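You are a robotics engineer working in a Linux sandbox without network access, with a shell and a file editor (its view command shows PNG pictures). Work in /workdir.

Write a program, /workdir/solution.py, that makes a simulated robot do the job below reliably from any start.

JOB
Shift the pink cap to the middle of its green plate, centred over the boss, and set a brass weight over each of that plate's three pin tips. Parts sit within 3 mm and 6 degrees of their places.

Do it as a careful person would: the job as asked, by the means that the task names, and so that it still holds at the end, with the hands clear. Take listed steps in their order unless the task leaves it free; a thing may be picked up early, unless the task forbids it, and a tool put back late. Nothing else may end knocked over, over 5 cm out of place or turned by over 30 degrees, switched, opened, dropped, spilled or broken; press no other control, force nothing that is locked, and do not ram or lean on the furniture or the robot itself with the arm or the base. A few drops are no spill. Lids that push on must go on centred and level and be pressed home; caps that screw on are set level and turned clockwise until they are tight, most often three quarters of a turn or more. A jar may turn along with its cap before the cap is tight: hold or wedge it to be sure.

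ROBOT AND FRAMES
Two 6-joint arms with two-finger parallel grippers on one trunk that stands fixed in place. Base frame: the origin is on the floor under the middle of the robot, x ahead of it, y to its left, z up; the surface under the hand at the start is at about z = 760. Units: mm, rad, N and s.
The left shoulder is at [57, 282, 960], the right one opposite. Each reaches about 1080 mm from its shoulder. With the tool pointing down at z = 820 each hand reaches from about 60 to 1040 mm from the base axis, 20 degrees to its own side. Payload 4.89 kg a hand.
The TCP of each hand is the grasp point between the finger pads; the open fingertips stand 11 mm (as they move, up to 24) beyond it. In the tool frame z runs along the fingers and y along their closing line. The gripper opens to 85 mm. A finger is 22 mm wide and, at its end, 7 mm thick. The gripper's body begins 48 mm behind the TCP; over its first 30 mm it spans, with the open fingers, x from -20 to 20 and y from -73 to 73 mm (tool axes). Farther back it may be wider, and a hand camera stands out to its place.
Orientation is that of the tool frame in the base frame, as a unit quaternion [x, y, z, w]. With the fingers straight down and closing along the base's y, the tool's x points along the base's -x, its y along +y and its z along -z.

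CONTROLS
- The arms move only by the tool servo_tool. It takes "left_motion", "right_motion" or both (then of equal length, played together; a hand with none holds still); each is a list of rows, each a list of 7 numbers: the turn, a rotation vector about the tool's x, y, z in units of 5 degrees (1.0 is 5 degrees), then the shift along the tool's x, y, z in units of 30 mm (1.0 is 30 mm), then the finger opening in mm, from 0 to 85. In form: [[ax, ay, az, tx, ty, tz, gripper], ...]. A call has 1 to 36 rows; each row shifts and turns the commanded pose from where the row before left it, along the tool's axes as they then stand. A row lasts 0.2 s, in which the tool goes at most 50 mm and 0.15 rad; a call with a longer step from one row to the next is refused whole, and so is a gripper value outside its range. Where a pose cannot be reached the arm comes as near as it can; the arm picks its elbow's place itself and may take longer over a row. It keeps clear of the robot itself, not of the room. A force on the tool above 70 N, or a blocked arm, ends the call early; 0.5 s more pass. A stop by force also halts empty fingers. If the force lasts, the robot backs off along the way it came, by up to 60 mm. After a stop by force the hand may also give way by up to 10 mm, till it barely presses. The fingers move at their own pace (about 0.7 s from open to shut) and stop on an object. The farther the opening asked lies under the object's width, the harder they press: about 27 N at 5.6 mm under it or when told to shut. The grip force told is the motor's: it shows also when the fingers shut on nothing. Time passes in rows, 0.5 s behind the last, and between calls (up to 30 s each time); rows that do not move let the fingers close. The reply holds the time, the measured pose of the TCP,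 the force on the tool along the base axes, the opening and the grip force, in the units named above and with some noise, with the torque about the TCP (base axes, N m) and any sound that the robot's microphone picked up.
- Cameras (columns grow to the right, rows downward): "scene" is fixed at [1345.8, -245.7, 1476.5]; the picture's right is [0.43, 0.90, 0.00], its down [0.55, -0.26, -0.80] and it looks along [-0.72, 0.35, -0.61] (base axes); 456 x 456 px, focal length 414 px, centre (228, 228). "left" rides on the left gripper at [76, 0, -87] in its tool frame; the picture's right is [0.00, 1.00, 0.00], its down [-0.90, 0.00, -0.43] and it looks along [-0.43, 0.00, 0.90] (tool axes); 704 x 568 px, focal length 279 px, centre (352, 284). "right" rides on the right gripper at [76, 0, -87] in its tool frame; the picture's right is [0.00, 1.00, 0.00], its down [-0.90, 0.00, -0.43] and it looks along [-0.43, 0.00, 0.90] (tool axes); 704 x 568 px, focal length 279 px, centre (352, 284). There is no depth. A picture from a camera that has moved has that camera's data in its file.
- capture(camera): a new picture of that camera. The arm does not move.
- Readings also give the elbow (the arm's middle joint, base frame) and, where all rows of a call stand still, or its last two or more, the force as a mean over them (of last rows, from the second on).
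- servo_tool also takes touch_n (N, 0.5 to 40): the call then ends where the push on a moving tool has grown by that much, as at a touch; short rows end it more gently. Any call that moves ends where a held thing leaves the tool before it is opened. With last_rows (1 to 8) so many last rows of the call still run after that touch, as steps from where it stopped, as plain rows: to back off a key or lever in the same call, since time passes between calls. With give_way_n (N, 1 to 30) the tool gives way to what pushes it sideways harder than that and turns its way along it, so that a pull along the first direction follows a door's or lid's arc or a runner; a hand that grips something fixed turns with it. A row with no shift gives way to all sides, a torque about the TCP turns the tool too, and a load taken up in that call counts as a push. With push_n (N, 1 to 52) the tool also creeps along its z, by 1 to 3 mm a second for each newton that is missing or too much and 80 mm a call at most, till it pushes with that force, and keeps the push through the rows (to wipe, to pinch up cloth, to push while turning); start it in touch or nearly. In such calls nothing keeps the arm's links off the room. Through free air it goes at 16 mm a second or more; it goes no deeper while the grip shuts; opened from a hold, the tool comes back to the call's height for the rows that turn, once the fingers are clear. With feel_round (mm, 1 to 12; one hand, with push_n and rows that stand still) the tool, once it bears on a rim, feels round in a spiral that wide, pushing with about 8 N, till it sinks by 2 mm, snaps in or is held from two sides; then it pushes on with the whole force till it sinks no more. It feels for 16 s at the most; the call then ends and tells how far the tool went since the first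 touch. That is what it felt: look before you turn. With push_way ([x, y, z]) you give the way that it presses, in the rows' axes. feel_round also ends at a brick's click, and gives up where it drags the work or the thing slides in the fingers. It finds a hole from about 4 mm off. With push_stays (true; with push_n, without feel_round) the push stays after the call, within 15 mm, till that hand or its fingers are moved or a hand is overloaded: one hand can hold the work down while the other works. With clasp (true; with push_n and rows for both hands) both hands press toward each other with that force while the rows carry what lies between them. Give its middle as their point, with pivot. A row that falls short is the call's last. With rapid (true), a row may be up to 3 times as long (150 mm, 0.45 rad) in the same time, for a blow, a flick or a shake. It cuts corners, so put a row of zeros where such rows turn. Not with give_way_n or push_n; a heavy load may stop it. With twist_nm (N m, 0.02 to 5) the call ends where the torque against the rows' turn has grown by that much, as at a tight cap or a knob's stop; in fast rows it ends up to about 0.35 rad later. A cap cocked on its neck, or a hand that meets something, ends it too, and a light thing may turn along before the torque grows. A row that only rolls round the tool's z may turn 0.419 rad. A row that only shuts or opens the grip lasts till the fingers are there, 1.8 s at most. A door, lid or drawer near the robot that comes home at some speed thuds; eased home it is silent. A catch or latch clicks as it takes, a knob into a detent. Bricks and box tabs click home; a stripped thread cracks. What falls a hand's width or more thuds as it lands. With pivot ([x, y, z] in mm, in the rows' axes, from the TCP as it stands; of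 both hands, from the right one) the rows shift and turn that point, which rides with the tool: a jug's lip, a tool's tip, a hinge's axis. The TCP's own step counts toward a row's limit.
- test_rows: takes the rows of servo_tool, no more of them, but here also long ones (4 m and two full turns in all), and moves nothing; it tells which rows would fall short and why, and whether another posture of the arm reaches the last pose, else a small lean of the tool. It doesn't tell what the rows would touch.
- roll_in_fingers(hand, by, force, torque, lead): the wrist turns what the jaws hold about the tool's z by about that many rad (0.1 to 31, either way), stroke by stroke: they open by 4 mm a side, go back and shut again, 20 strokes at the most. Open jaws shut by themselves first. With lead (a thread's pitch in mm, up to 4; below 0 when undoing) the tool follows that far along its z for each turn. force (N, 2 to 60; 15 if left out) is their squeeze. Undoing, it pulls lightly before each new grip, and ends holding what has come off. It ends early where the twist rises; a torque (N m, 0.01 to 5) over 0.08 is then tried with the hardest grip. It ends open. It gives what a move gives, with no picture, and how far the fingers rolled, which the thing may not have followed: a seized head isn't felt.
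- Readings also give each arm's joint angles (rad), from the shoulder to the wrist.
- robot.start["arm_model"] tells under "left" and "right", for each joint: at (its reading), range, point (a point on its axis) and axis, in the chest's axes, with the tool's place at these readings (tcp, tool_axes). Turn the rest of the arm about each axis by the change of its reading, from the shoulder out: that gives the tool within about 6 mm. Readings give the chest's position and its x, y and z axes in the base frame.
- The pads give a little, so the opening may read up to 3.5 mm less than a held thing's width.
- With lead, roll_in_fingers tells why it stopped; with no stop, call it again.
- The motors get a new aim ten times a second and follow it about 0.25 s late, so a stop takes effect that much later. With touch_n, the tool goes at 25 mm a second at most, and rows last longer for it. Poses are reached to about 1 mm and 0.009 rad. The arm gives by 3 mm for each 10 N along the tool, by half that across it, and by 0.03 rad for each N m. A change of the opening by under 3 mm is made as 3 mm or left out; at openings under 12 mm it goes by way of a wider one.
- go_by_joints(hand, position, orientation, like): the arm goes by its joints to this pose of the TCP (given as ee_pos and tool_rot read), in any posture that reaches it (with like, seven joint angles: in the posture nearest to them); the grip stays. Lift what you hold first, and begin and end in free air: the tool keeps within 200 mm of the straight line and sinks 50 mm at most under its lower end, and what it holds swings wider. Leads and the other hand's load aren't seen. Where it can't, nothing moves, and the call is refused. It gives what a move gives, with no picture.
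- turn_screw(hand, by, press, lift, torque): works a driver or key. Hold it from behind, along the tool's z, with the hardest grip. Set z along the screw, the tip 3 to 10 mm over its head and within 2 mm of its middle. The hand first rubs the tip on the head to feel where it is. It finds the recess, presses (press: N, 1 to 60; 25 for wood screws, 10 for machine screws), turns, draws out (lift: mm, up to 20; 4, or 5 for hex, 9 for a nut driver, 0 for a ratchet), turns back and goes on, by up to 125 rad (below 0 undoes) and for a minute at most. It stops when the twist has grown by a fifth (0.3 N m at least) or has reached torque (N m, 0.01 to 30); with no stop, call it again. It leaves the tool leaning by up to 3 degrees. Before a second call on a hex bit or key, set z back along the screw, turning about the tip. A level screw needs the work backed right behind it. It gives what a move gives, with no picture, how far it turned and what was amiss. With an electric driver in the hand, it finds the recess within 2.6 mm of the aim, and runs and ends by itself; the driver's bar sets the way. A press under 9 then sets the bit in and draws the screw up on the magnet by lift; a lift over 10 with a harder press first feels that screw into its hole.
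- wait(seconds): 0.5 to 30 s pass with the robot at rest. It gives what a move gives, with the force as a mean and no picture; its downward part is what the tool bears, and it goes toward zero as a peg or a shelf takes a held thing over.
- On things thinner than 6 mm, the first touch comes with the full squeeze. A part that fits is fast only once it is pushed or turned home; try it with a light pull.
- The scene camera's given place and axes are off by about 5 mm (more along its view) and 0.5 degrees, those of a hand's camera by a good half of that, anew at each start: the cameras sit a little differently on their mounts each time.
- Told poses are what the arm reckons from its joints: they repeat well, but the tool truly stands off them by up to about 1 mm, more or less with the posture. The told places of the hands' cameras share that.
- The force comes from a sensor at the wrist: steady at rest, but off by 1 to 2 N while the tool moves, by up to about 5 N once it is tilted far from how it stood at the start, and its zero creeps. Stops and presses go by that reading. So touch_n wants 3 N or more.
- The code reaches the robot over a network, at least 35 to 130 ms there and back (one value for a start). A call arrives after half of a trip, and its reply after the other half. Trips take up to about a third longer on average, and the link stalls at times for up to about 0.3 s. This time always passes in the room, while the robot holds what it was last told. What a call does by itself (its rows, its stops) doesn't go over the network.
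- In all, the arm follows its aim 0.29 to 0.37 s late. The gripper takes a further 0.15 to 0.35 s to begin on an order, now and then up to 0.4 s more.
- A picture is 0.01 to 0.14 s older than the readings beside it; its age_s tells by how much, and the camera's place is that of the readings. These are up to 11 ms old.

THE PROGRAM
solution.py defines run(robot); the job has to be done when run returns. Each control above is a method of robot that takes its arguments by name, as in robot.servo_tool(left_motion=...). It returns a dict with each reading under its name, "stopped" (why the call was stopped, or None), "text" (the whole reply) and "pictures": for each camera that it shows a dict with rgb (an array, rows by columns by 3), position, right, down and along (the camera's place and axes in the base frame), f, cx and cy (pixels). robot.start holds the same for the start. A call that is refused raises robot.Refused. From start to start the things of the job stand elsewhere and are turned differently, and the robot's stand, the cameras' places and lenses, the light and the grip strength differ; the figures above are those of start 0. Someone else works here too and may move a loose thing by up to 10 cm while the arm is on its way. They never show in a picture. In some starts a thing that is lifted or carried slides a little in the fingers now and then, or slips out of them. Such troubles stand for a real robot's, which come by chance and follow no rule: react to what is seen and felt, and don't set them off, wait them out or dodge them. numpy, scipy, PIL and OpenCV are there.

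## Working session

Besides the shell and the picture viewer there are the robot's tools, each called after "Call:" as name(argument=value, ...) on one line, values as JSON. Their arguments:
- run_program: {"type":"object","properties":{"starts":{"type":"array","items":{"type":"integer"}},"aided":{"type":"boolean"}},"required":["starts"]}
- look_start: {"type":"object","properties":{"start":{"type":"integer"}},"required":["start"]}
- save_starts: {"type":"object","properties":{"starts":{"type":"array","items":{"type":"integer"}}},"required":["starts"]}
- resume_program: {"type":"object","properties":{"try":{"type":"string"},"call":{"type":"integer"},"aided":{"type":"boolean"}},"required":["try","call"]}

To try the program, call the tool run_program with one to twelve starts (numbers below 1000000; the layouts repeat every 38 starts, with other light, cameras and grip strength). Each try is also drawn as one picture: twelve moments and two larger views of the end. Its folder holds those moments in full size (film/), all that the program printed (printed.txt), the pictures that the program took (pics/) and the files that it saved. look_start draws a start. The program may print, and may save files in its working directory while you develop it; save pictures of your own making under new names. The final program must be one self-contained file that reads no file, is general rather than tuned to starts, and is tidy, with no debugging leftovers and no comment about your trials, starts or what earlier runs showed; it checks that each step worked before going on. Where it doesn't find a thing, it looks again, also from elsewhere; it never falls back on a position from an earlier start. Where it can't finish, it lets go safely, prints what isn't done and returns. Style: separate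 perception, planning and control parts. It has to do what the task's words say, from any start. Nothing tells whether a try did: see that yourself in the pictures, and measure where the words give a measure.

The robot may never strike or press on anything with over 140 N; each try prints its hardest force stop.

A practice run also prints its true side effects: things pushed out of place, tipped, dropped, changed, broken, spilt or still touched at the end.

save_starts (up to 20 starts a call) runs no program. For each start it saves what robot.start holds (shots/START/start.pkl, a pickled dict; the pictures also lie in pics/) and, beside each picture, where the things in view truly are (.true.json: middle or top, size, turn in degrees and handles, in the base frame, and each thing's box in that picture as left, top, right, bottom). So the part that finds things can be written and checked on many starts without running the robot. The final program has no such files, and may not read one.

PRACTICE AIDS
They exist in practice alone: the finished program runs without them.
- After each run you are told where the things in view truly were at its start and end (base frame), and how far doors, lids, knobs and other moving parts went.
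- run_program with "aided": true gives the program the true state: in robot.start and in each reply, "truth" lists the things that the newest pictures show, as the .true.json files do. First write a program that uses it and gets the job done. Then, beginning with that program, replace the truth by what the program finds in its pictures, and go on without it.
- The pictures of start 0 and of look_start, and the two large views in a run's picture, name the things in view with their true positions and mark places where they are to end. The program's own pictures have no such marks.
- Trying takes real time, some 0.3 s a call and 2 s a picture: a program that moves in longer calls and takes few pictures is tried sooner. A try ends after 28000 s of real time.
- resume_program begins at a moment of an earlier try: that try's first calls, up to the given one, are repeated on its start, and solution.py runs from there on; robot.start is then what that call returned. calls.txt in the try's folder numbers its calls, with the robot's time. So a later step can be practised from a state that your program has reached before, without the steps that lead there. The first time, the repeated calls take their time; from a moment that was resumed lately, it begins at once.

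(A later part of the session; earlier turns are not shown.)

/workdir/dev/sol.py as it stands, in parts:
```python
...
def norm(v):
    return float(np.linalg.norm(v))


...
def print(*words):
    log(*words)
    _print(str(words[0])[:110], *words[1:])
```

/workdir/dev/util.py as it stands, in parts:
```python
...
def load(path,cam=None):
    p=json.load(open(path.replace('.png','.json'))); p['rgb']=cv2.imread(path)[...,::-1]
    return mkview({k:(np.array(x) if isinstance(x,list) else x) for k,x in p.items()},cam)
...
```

Call:
run_program(starts=[428,429,430,431,432,433,434,435,436,437,438,439])

```text
start 428: the program ran to its end; ended at 303 s after 125 calls; force stops 0; side effects: none; picture: runs/045_start428/film.png
truly, at the start (base frame, mm): pink cap middle [756.0, 255.0, 772.0], turned -13.0 degrees; brass weight middle [546.0, 88.0, 775.0], turned -53.0 degrees; brass weight middle [605.0, -65.0, 775.0], turned 46.0 degrees; brass weight middle [669.0, -13.0, 775.0], turned -71.0 degrees; sponge middle [660.0, -270.0, 776.0]; batch card middle [665.0, 285.0, 760.0], its own corners [[608.0, 215.0, 760.0], [712.0, 207.0, 760.0], [723.0, 355.0, 760.0], [618.0, 362.0, 760.0]], 100% lying open; hex key middle [650.0, 115.0, 762.0], turned -65.0 degrees; ink pad middle [665.0, 445.0, 768.0], turned -90.0 degrees; blank left-hand green plate middle [873.0, -61.0, 767.0], turned -88.0 degrees; sample cup middle [710.0, -460.0, 793.0], turned -90.0 degrees
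truly, at the end (base frame, mm): pink cap middle [981.0, 273.0, 815.0], turned 79.0 degrees; brass weight middle [1079.0, 298.0, 817.0], turned -26.0 degrees; brass weight middle [1078.0, 180.0, 817.0], turned 61.0 degrees; brass weight middle [866.0, 181.0, 817.0], turned -53.0 degrees; scrap tin middle [635.0, -635.0, 785.0], turned -90.0 degrees
truly, parts that move: short fixture drawer slides from 0 (shut) to 420 (open) mm: 0 at the start, 0 to 0 on the way, 0 at the end
Trouble: the cap slipped out of the fingers.
Done: the cap and the three weights are in place.

start 429: the program ran to its end; ended at 241 s after 109 calls; force stops 0; side effects: none; picture: runs/045_start429/film.png
truly, at the start (base frame, mm): pink cap middle [873.0, 129.0, 816.0], turned 22.0 degrees; brass weight middle [527.0, -229.0, 775.0], turned -92.0 degrees; brass weight middle [426.0, -33.0, 775.0], turned 69.0 degrees; brass weight middle [553.0, -132.0, 775.0], turned 48.0 degrees; batch card middle [565.0, 185.0, 760.0], its own corners [[508.0, 115.0, 760.0], [612.0, 107.0, 760.0], [623.0, 255.0, 760.0], [518.0, 262.0, 760.0]], 100% lying open; sponge middle [560.0, -370.0, 776.0]; ink pad middle [565.0, 345.0, 768.0], turned -90.0 degrees; hex key middle [550.0, 15.0, 762.0], turned -65.0 degrees; blank left-hand green plate middle [773.0, -161.0, 767.0], turned -88.0 degrees; glued left-hand green plate middle [917.0, 176.0, 805.0], turned -90.0 degrees; rubber stamp middle [585.0, 460.0, 799.0], turned -85.0 degrees; short fixture drawer middle [891.0, 305.0, 750.0], slid to 0.0 (shut 0.0, open 420.0)
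truly, at the end (base frame, mm): pink cap middle [882.0, 173.0, 815.0], turned 24.0 degrees; brass weight middle [978.0, 81.0, 817.0], turned -42.0 degrees; brass weight middle [767.0, 81.0, 817.0], turned 93.0 degrees; brass weight middle [978.0, 198.0, 817.0], turned 78.0 degrees; scrap tin middle [535.0, -735.0, 785.0], turned -90.0 degrees; sample cup middle [610.0, -560.0, 793.0], turned -90.0 degrees; mixing stick middle [633.0, -750.0, 831.0], turned -90.0 degrees; rubber stamp middle [585.0, 460.0, 799.0], turned -85.0 degrees; sample cup middle [650.0, -645.0, 793.0], turned -90.0 degrees; stick pot middle [650.0, -750.0, 797.0], turned -90.0 degrees
truly, parts that move: short fixture drawer slides from 0 (shut) to 420 (open) mm: 0 at the start, 0 to 0 on the way, 0 at the end; bench scale tare button slides from 0 (shut) to 2 (open) mm: -0 at the start, -0 to -0 on the way, -0 at the end
Done: the cap and the three weights are in place.

start 430: the program ran to its end; ended at 274 s after 121 calls; force stops 0; side effects: none; picture: runs/045_start430/film.png
truly, at the start (base frame, mm): pink cap middle [797.0, 122.0, 817.0], turned -67.0 degrees; brass weight middle [539.0, -205.0, 775.0], turned -14.0 degrees; brass weight middle [395.0, -29.0, 775.0], turned 66.0 degrees; brass weight middle [376.0, -137.0, 775.0], turned 16.0 degrees; batch card middle [565.0, 185.0, 760.0], its own corners [[508.0, 115.0, 760.0], [612.0, 107.0, 760.0], [623.0, 255.0, 760.0], [518.0, 262.0, 760.0]], 100% lying open; ink pad middle [565.0, 345.0, 768.0], turned -90.0 degrees; sponge middle [560.0, -370.0, 776.0]; rubber stamp middle [585.0, 460.0, 799.0], turned -85.0 degrees; hex key middle [550.0, 15.0, 762.0], turned -65.0 degrees; blank left-hand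 green plate middle [773.0, -161.0, 767.0], turned -88.0 degrees; glued left-hand green plate middle [917.0, 176.0, 805.0], turned -90.0 degrees; short fixture drawer middle [891.0, 305.0, 750.0], slid to 0.0 (shut 0.0, open 420.0); bench scale tare button middle [701.0, -496.0, 779.0], slid to -0.0 (shut 0.0, open 2.0); bench scale middle [800.0, -425.0, 769.0], turned -90.0 degrees; sample cup middle [610.0, -560.0, 793.0], turned -90.0 degrees
truly, at the end (base frame, mm): pink cap middle [882.0, 174.0, 815.0], turned -40.0 degrees; brass weight middle [766.0, 81.0, 817.0], turned 13.0 degrees; brass weight middle [979.0, 81.0, 817.0], turned 91.0 degrees; brass weight middle [979.0, 198.0, 817.0], turned 64.0 degrees; scrap tin middle [535.0, -735.0, 785.0], turned -90.0 degrees; sample cup middle [610.0, -560.0, 793.0], turned -90.0 degrees; mixing stick middle [633.0, -750.0, 831.0], turned -90.0 degrees; rubber stamp middle [585.0, 460.0, 799.0], turned -85.0 degrees; sample cup middle [650.0, -645.0, 793.0], turned -90.0 degrees; stick pot middle [650.0, -750.0, 797.0], turned -90.0 degrees
truly, parts that move: short fixture drawer slides from 0 (shut) to 420 (open) mm: 0 at the start, 0 to 0 on the way, 0 at the end; bench scale tare button slides from 0 (shut) to 2 (open) mm: -0 at the start, -0 to -0 on the way, -0 at the end
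Trouble: stopped in row 4 (left hand): the held thing left the tool.
Done: the cap and the three weights are in place.

start 431: the program ran to its end; ended at 469 s after 194 calls; force stops 0; side effects: none; picture: runs/045_start431/film.png
truly, at the start (base frame, mm): pink cap middle [789.0, -37.0, 771.0], turned -154.0 degrees; brass weight middle [646.0, -161.0, 775.0], turned 101.0 degrees; brass weight middle [568.0, -236.0, 775.0], turned 153.0 degrees; brass weight middle [634.0, -266.0, 775.0], turned -117.0 degrees; batch card middle [665.0, 135.0, 760.0], its own corners [[608.0, 65.0, 760.0], [712.0, 57.0, 760.0], [723.0, 205.0, 760.0], [618.0, 212.0, 760.0]], 100% lying open; hex key middle [650.0, -35.0, 762.0], turned -65.0 degrees; ink pad middle [665.0, 295.0, 768.0], turned -90.0 degrees; sponge middle [660.0, -420.0, 776.0]; rubber stamp middle [685.0, 410.0, 799.0], turned -85.0 degrees
truly, at the end (base frame, mm): pink cap middle [980.0, 125.0, 815.0], turned 16.0 degrees; brass weight middle [1078.0, 30.0, 817.0], turned 149.0 degrees; brass weight middle [866.0, 31.0, 817.0], turned 179.0 degrees; brass weight middle [1078.0, 148.0, 817.0], turned -22.0 degrees
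truly, parts that move: short fixture drawer slides from 0 (shut) to 420 (open) mm: 0 at the start, 0 to 0.1 on the way, 0 at the end; bench scale tare button slides from 0 (shut) to 2 (open) mm: -0 at the start, -0 to -0 on the way, -0 at the end
Trouble: stopped in row 8 (left hand): the held thing left the tool.
Trouble: stopped in row 8 (left hand): the held thing left the tool.
Trouble: stopped in row 18 (left hand): the held thing left the tool.
Done: the cap and the three weights are in place.

start 432: the program ran to its end; ended at 268 s after 114 calls; force stops 0; side effects: none; picture: runs/045_start432/film.png
truly, at the start (base frame, mm): pink cap middle [801.0, 71.0, 796.0], turned -173.0 degrees; brass weight middle [447.0, -238.0, 775.0], turned 104.0 degrees; brass weight middle [398.0, -44.0, 775.0], turned -153.0 degrees; brass weight middle [450.0, -45.0, 775.0], turned -132.0 degrees; ink pad middle [615.0, 345.0, 768.0], turned -90.0 degrees; batch card middle [615.0, 185.0, 760.0], its own corners [[558.0, 115.0, 760.0], [662.0, 107.0, 760.0], [673.0, 255.0, 760.0], [568.0, 262.0, 760.0]], 100% lying open; rubber stamp middle [635.0, 460.0, 799.0], turned -85.0 degrees; sponge middle [610.0, -370.0, 776.0]; hex key middle [600.0, 15.0, 762.0], turned -65.0 degrees; blank left-hand green plate middle [823.0, -161.0, 767.0], turned -88.0 degrees
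truly, at the end (base frame, mm): pink cap middle [932.0, 174.0, 815.0], turned -60.0 degrees; brass weight middle [818.0, 81.0, 817.0], turned 143.0 degrees; brass weight middle [1028.0, 198.0, 817.0], turned -117.0 degrees; brass weight middle [1028.0, 80.0, 817.0], turned -29.0 degrees; scrap tin middle [585.0, -735.0, 785.0], turned -90.0 degrees; sample cup middle [660.0, -560.0, 793.0], turned -90.0 degrees; rubber stamp middle [635.0, 460.0, 799.0], turned -85.0 degrees; mixing stick middle [683.0, -750.0, 831.0], turned -90.0 degrees
truly, parts that move: short fixture drawer slides from 0 (shut) to 420 (open) mm: 0 at the start, 0 to 0 on the way, 0 at the end; bench scale tare button slides from 0 (shut) to 2 (open) mm: -0 at the start, -0 to -0 on the way, -0 at the end
Done: the cap and the three weights are in place.

start 433: the program ran to its end; ended at 318 s after 141 calls; force stops 0; side effects: none; picture: runs/045_start433/film.png
truly, at the start (base frame, mm): pink cap middle [756.0, 116.0, 773.0], turned -94.0 degrees; brass weight middle [534.0, -179.0, 775.0], turned 91.0 degrees; brass weight middle [649.0, -155.0, 775.0], turned -146.0 degrees; brass weight middle [597.0, -196.0, 775.0], turned 73.0 degrees; sponge middle [660.0, -420.0, 776.0]; batch card middle [665.0, 135.0, 760.0], its own corners [[608.0, 65.0, 760.0], [712.0, 57.0, 760.0], [723.0, 205.0, 760.0], [618.0, 212.0, 760.0]], 100% lying open; ink pad middle [665.0, 295.0, 768.0], turned -90.0 degrees; hex key middle [650.0, -35.0, 762.0], turned -65.0 degrees; rubber stamp middle [685.0, 410.0, 799.0], turned -85.0 degrees
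truly, at the end (base frame, mm): pink cap middle [981.0, 124.0, 815.0], turned -116.0 degrees; brass weight middle [867.0, 31.0, 817.0], turned 115.0 degrees; brass weight middle [1077.0, 31.0, 817.0], turned -106.0 degrees; brass weight middle [1078.0, 148.0, 817.0], turned 172.0 degrees
truly, parts that move: short fixture drawer slides from 0 (shut) to 420 (open) mm: 0 at the start, 0 to 0 on the way, 0 at the end; bench scale tare button slides from 0 (shut) to 2 (open) mm: -0 at the start, -0 to -0 on the way, -0 at the end
Trouble: stopped in row 13 (left hand): the held thing left the tool.
Done: the cap and the three weights are in place.

start 434: the program ran to its end; ended at 234 s after 107 calls; force stops 0; side effects: none; picture: runs/045_start434/film.png
truly, at the start (base frame, mm): pink cap middle [861.0, 227.0, 816.0], turned 140.0 degrees; brass weight middle [641.0, -37.0, 775.0], turned -132.0 degrees; brass weight middle [626.0, -97.0, 775.0], turned -38.0 degrees; brass weight middle [586.0, 4.0, 775.0], turned 99.0 degrees; batch card middle [665.0, 285.0, 760.0], its own corners [[608.0, 215.0, 760.0], [712.0, 207.0, 760.0], [723.0, 355.0, 760.0], [618.0, 362.0, 760.0]], 100% lying open; sponge middle [660.0, -270.0, 776.0]; ink pad middle [665.0, 445.0, 768.0], turned -90.0 degrees; hex key middle [650.0, 115.0, 762.0], turned -65.0 degrees; rubber stamp middle [685.0, 560.0, 799.0], turned -85.0 degrees; sample cup middle [710.0, -460.0, 793.0], turned -90.0 degrees; bench scale tare button middle [801.0, -396.0, 779.0], slid to -0.0 (shut 0.0, open 2.0); blank left-hand green plate middle [873.0, -61.0, 767.0], turned -88.0 degrees
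truly, at the end (base frame, mm): pink cap middle [981.0, 273.0, 815.0], turned 158.0 degrees; brass weight middle [1078.0, 298.0, 817.0], turned -96.0 degrees; brass weight middle [1079.0, 181.0, 817.0], turned 5.0 degrees; brass weight middle [867.0, 180.0, 817.0], turned 117.0 degrees; scrap tin middle [635.0, -635.0, 785.0], turned -90.0 degrees
truly, parts that move: bench scale tare button slides from 0 (shut) to 2 (open) mm: -0 at the start, -0 to -0 on the way, -0 at the end; short fixture drawer slides from 0 (shut) to 420 (open) mm: 0 at the start, 0 to 0 on the way, 0 at the end
Done: the cap and the three weights are in place.

start 435: the program ran to its end; ended at 295 s after 133 calls; force stops 0; side effects: none; picture: runs/045_start435/film.png
truly, at the start (base frame, mm): pink cap middle [815.0, 153.0, 817.0], turned 162.0 degrees; brass weight middle [424.0, 18.0, 775.0], turned 129.0 degrees; brass weight middle [470.0, -95.0, 775.0], turned 144.0 degrees; brass weight middle [528.0, -95.0, 775.0], turned 80.0 degrees; sponge middle [560.0, -320.0, 776.0]; batch card middle [565.0, 235.0, 760.0], its own corners [[508.0, 165.0, 760.0], [612.0, 157.0, 760.0], [623.0, 305.0, 760.0], [518.0, 312.0, 760.0]], 100% lying open; bench scale tare button middle [701.0, -446.0, 779.0], slid to -0.0 (shut 0.0, open 2.0); blank left-hand green plate middle [773.0, -111.0, 767.0], turned -88.0 degrees; sample cup middle [610.0, -510.0, 793.0], turned -90.0 degrees; bench scale middle [800.0, -375.0, 769.0], turned -90.0 degrees; hex key middle [550.0, 65.0, 762.0], turned -65.0 degrees; ink pad middle [565.0, 395.0, 768.0], turned -90.0 degrees; glue pump middle [867.0, -565.0, 934.0], slid to -0.0 (shut 0.0, open 13.0); sample cup middle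 [650.0, -595.0, 793.0], turned -90.0 degrees; rubber stamp middle [585.0, 510.0, 799.0], turned -85.0 degrees
truly, at the end (base frame, mm): pink cap middle [881.0, 224.0, 815.0], turned 166.0 degrees; brass weight middle [978.0, 131.0, 817.0], turned 149.0 degrees; brass weight middle [979.0, 248.0, 817.0], turned -180.0 degrees; brass weight middle [766.0, 131.0, 817.0], turned 104.0 degrees; scrap tin middle [535.0, -685.0, 785.0], turned -90.0 degrees; mixing stick middle [633.0, -700.0, 831.0], turned -90.0 degrees; rubber stamp middle [585.0, 510.0, 799.0], turned -85.0 degrees; sample cup middle [610.0, -510.0, 793.0], turned -90.0 degrees; sample cup middle [650.0, -595.0, 793.0], turned -90.0 degrees; stick pot middle [650.0, -700.0, 797.0], turned -90.0 degrees; ink pad middle [565.0, 395.0, 768.0], turned -90.0 degrees
truly, parts that move: bench scale tare button slides from 0 (shut) to 2 (open) mm: -0 at the start, -0 to -0 on the way, -0 at the end; glue pump slides from 0 (shut) to 13 (open) mm: -0 at the start, -0 to -0 on the way, -0 at the end; short fixture drawer slides from 0 (shut) to 420 (open) mm: 0 at the start, 0 to 0 on the way, 0 at the end
Trouble: stopped in row 10 (left hand): the held thing left the tool.
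Done: the cap and the three weights are in place.

start 436: the program ran to its end; ended at 230 s after 107 calls; force stops 0; side effects: none; picture: runs/045_start436/film.png
truly, at the start (base frame, mm): pink cap middle [818.0, 216.0, 817.0], turned -10.0 degrees; brass weight middle [513.0, -142.0, 775.0], turned -23.0 degrees; brass weight middle [559.0, -174.0, 775.0], turned 164.0 degrees; brass weight middle [516.0, 2.0, 775.0], turned -53.0 degrees; batch card middle [615.0, 235.0, 760.0], its own corners [[558.0, 165.0, 760.0], [662.0, 157.0, 760.0], [673.0, 305.0, 760.0], [568.0, 312.0, 760.0]], 100% lying open; sponge middle [610.0, -320.0, 776.0]; ink pad middle [615.0, 395.0, 768.0], turned -90.0 degrees; hex key middle [600.0, 65.0, 762.0], turned -65.0 degrees; blank left-hand green plate middle [823.0, -111.0, 767.0], turned -88.0 degrees; rubber stamp middle [635.0, 510.0, 799.0], turned -85.0 degrees
truly, at the end (base frame, mm): pink cap middle [932.0, 223.0, 815.0], turned -11.0 degrees; brass weight middle [1029.0, 248.0, 817.0], turned 13.0 degrees; brass weight middle [1029.0, 131.0, 817.0], turned -159.0 degrees; brass weight middle [817.0, 131.0, 817.0], turned -33.0 degrees; scrap tin middle [585.0, -685.0, 785.0], turned -90.0 degrees; rubber stamp middle [635.0, 510.0, 799.0], turned -85.0 degrees; mixing stick middle [683.0, -700.0, 831.0], turned -90.0 degrees; sample cup middle [660.0, -510.0, 793.0], turned -90.0 degrees
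truly, parts that move: short fixture drawer slides from 0 (shut) to 420 (open) mm: 0 at the start, 0 to 0 on the way, 0 at the end; bench scale tare button slides from 0 (shut) to 2 (open) mm: -0 at the start, -0 to -0 on the way, -0 at the end
Done: the cap and the three weights are in place.

start 437: the program ran to its end; ended at 363 s after 149 calls; force stops 0; side effects: none; picture: runs/045_start437/film.png
truly, at the start (base frame, mm): pink cap middle [823.0, -45.0, 772.0], turned 86.0 degrees; brass weight middle [627.0, -60.0, 775.0], turned 96.0 degrees; brass weight middle [515.0, -242.0, 775.0], turned 2.0 degrees; brass weight middle [407.0, -208.0, 775.0], turned -81.0 degrees; batch card middle [565.0, 135.0, 760.0], its own corners [[508.0, 65.0, 760.0], [612.0, 57.0, 760.0], [623.0, 205.0, 760.0], [518.0, 212.0, 760.0]], 100% lying open; sponge middle [560.0, -420.0, 776.0]; ink pad middle [565.0, 295.0, 768.0], turned -90.0 degrees; blank left-hand green plate middle [773.0, -211.0, 767.0], turned -88.0 degrees; hex key middle [550.0, -35.0, 762.0], turned -65.0 degrees; rubber stamp middle [585.0, 410.0, 799.0], turned -85.0 degrees; bench scale middle [800.0, -475.0, 769.0], turned -90.0 degrees; bench scale tare button middle [701.0, -546.0, 779.0], slid to -0.0 (shut 0.0, open 2.0); sample cup middle [610.0, -610.0, 793.0], turned -90.0 degrees; glued left-hand green plate middle [917.0, 126.0, 805.0], turned -90.0 degrees
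truly, at the end (base frame, mm): pink cap middle [882.0, 124.0, 815.0], turned 152.0 degrees; brass weight middle [979.0, 148.0, 817.0], turned 116.0 degrees; brass weight middle [979.0, 31.0, 817.0], turned 45.0 degrees; brass weight middle [766.0, 31.0, 817.0], turned -51.0 degrees; sample cup middle [610.0, -610.0, 793.0], turned -90.0 degrees; scrap tin middle [535.0, -785.0, 785.0], turned -90.0 degrees; sponge middle [560.0, -420.0, 776.0]; rubber stamp middle [585.0, 410.0, 799.0], turned -85.0 degrees; sample cup middle [650.0, -695.0, 793.0], turned -90.0 degrees
truly, parts that move: bench scale tare button slides from 0 (shut) to 2 (open) mm: -0 at the start, -0 to -0 on the way, -0 at the end; short fixture drawer slides from 0 (shut) to 420 (open) mm: 0 at the start, 0 to 0.2 on the way, 0 at the end
Done: the cap and the three weights are in place.

start 438: the program ran to its end; ended at 241 s after 108 calls; force stops 0; side effects: none; picture: runs/045_start438/film.png
truly, at the start (base frame, mm): pink cap middle [844.0, 241.0, 816.0], turned -94.0 degrees; brass weight middle [617.0, -125.0, 775.0], turned -113.0 degrees; brass weight middle [464.0, -40.0, 775.0], turned -76.0 degrees; brass weight middle [675.0, 89.0, 775.0], turned 154.0 degrees; batch card middle [615.0, 285.0, 760.0], its own corners [[557.0, 215.0, 760.0], [662.0, 208.0, 760.0], [673.0, 355.0, 760.0], [568.0, 362.0, 760.0]], 100% lying open; ink pad middle [615.0, 445.0, 768.0], turned -90.0 degrees; hex key middle [600.0, 115.0, 762.0], turned -65.0 degrees; sponge middle [610.0, -270.0, 776.0]; rubber stamp middle [635.0, 560.0, 799.0], turned -85.0 degrees
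truly, at the end (base frame, mm): pink cap middle [932.0, 274.0, 815.0], turned -94.0 degrees; brass weight middle [1029.0, 298.0, 817.0], turned -77.0 degrees; brass weight middle [816.0, 181.0, 817.0], turned -49.0 degrees; brass weight middle [1028.0, 181.0, 817.0], turned 172.0 degrees; scrap tin middle [585.0, -635.0, 785.0], turned -90.0 degrees; mixing stick middle [683.0, -650.0, 831.0], turned -90.0 degrees; ink pad middle [615.0, 445.0, 768.0], turned -90.0 degrees
truly, parts that move: short fixture drawer slides from 0 (shut) to 420 (open) mm: 0 at the start, 0 to 0 on the way, 0 at the end
Done: the cap and the three weights are in place.

start 439: the program ran to its end; ended at 227 s after 108 calls; force stops 0; side effects: none; picture: runs/045_start439/film.png
truly, at the start (base frame, mm): pink cap middle [834.0, 62.0, 816.0], turned -161.0 degrees; brass weight middle [460.0, -104.0, 775.0], turned 111.0 degrees; brass weight middle [480.0, -348.0, 775.0], turned -147.0 degrees; brass weight middle [568.0, -184.0, 775.0], turned -47.0 degrees; batch card middle [565.0, 135.0, 760.0], its own corners [[508.0, 65.0, 760.0], [612.0, 57.0, 760.0], [623.0, 205.0, 760.0], [518.0, 212.0, 760.0]], 100% lying open; ink pad middle [565.0, 295.0, 768.0], turned -90.0 degrees; sponge middle [560.0, -420.0, 776.0]; hex key middle [550.0, -35.0, 762.0], turned -65.0 degrees; rubber stamp middle [585.0, 410.0, 799.0], turned -85.0 degrees; blank left-hand green plate middle [773.0, -211.0, 767.0], turned -88.0 degrees
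truly, at the end (base frame, mm): pink cap middle [882.0, 124.0, 815.0], turned -155.0 degrees; brass weight middle [979.0, 31.0, 817.0], turned 146.0 degrees; brass weight middle [767.0, 30.0, 817.0], turned -114.0 degrees; brass weight middle [979.0, 148.0, 817.0], turned -11.0 degrees; sample cup middle [610.0, -610.0, 793.0], turned -90.0 degrees; scrap tin middle [535.0, -785.0, 785.0], turned -90.0 degrees; sponge middle [560.0, -420.0, 776.0]; sample cup middle [650.0, -695.0, 793.0], turned -90.0 degrees
truly, parts that move: short fixture drawer slides from 0 (shut) to 420 (open) mm: 0 at the start, 0 to 0 on the way, 0 at the end; bench scale tare button slides from 0 (shut) to 2 (open) mm: -0 at the start, -0 to -0 on the way, -0 at the end
Done: the cap and the three weights are in place.
```

```bash
cd /workdir && ls runs/045_start428/film runs/045_start428/pics | head -20; python - <<'E'
import cv2,glob,numpy as np
ims=[]
for s in range(428,440):
    p=sorted(glob.glob(f'runs/045_start{s}/pics/*_left.png')+glob.glob(f'runs/045_start{s}/pics/*_right.png'))[-1]
    im=cv2.resize(cv2.imread(p)[:440],(440,275),interpolation=cv2.INTER_AREA); cv2.putText(im,str(s),(5,20),0,.7,(0,255,255),2); ims.append(im)
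cv2.imwrite('/tmp/ends.png',np.vstack([np.hstack(ims[i:i+3]) for i in range(0,12,3)]))
# true end places (from the run's reply) against the plate's places; the hex key gives the stand's offset
hexk={428:(650,115),429:(550,15),430:(550,15),431:(650,-35),432:(600,15),433:(650,-35),434:(650,115),435:(550,65),436:(600,65),437:(550,-35),438:(600,115),439:(550,-35)}
end={428:[(981,273),(1079,298),(1078,180),(866,181)],429:[(882,173),(978,81),(767,81),(978,198)],430:[(882,174),(766,81),(979,81),(979,198)],431:[(980,125),(1078,30),(866,31),(1078,148)],432:[(932,174),(818,81),(1028,198),(1028,80)],433:[(981,124),(867,31),(1077,31),(1078,148)],434:[(981,273),(1078,298),(1079,181),(867,180)],435:[(881,224),(978,131),(979,248),(766,131)],436:[(932,223),(1029,248),(1029,131),(817,131)],437:[(882,124),(979,148),(979,31),(766,31)],438:[(932,274),(1029,298),(816,181),(1028,181)],439:[(882,124),(979,31),(767,30),(979,148)]}
import json
for c in ('scene','left','right'):
    j=json.load(open(f'shots/0/pics/000_{c}.true.json'))
    print([k for k in j], [t for t in j['things'] if 'glued' in t['name']][:1])
boss=np.array([331.5,159.0]); pins=boss+np.array([[96.9,-93.4],[96.9,23.9],[-114.8,-93.1]])
for s in end:
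    e=np.array(end[s])-hexk[s]
    print(s,round(np.linalg.norm(e[0]-boss),1),[round(float(np.linalg.norm(e[1:]-p,axis=1).min()),1) for p in pins])
E
```

```text
runs/045_start428/film:
00_0s.png
01_25s.png
02_43s.png
03_66s.png
04_96s.png
05_118s.png
06_135s.png
07_164s.png
08_199s.png
09_241s.png
10_268s.png
11_303s.png

runs/045_start428/pics:
000_left.json
000_left.png
000_right.json
000_right.png
000_scene.json
['time_s', 'things'] []
['time_s', 'things'] []
['time_s', 'things'] []
428 1.1 [0.7, 0.6, 0.7]
429 1.1 [0.6, 0.4, 0.3]
430 0.5 [0.7, 0.6, 0.7]
431 1.8 [0.7, 0.4, 0.7]
432 0.5 [0.7, 0.4, 1.3]
433 0.5 [1.5, 0.4, 0.3]
434 1.1 [0.7, 0.4, 0.9]
435 0.5 [0.6, 0.6, 0.7]
436 1.1 [0.7, 0.6, 0.3]
437 0.5 [0.7, 0.6, 0.7]
438 0.5 [0.6, 0.6, 0.7]
439 0.5 [0.7, 0.6, 0.9]
```

View /tmp/ends.png

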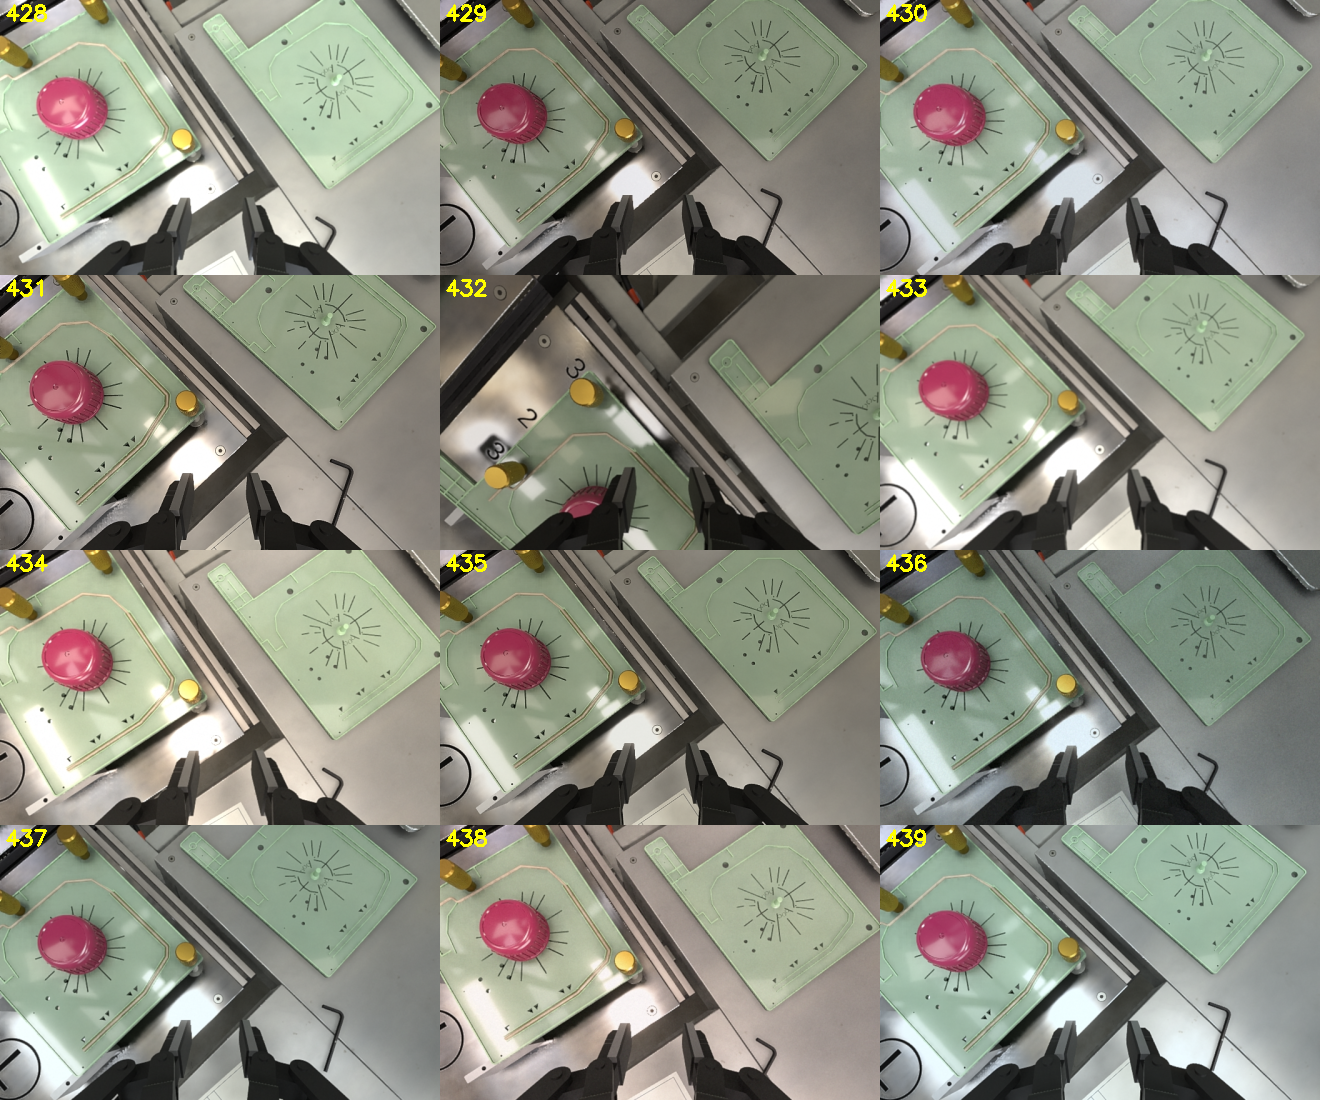

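View /workdir/runs/045_start431/film.png

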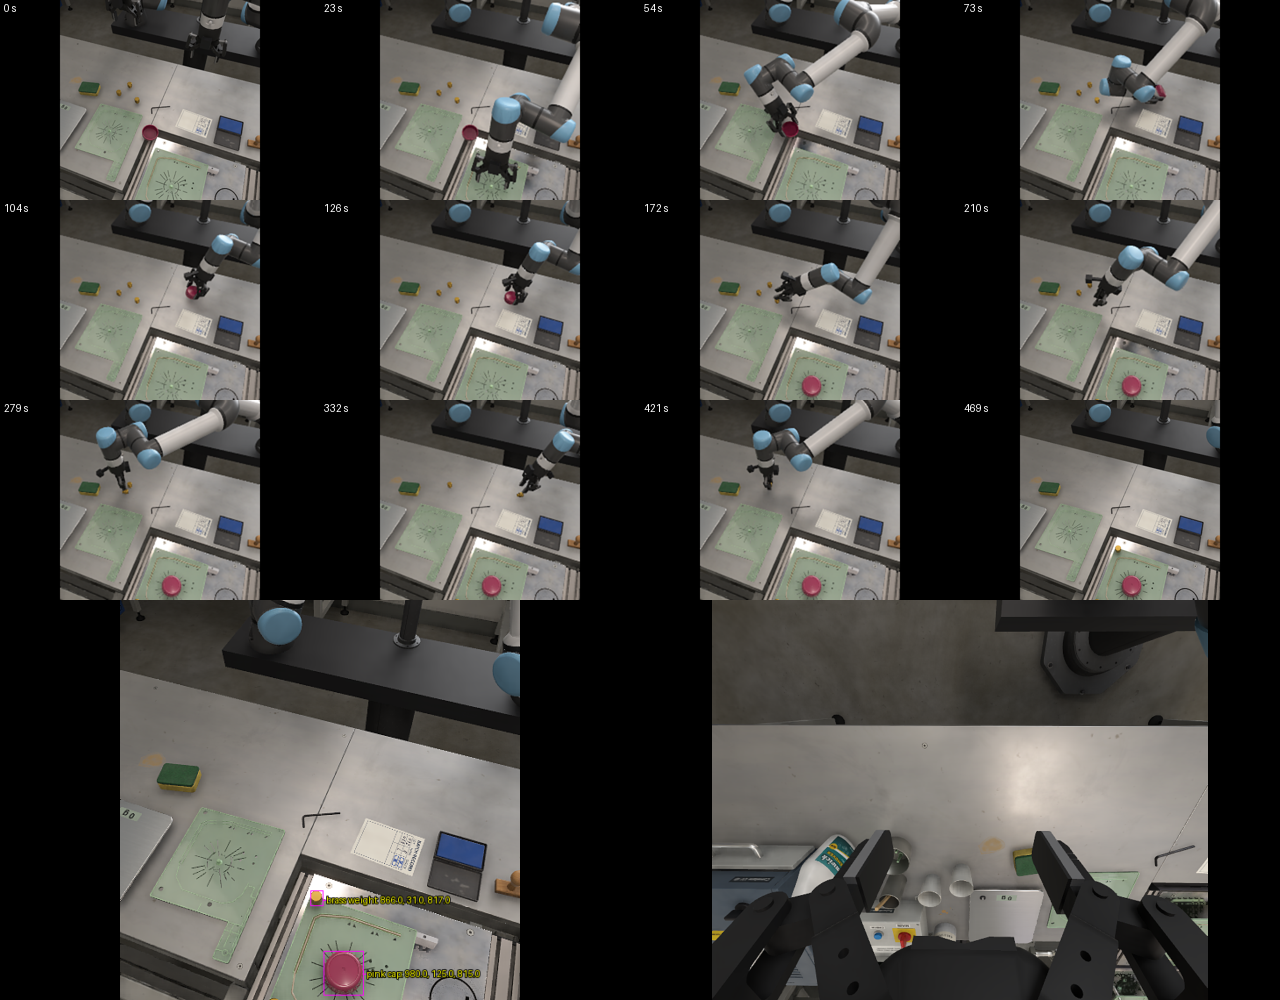

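```bash
cd /workdir && cmp solution.py runs/045_start439/solution.py && echo "same as the tried file"; grep -nE "open\(|imread|imwrite|pickle|truth|log\(\"" solution.py; grep -E "^(import|from) " solution.py
```

```text
same as the tried file
from collections import Counter, namedtuple
from contextlib import contextmanager
from itertools import product
import cv2
import numpy as np
from scipy.ndimage import gaussian_filter1d
from scipy.spatial.transform import Rotation
```

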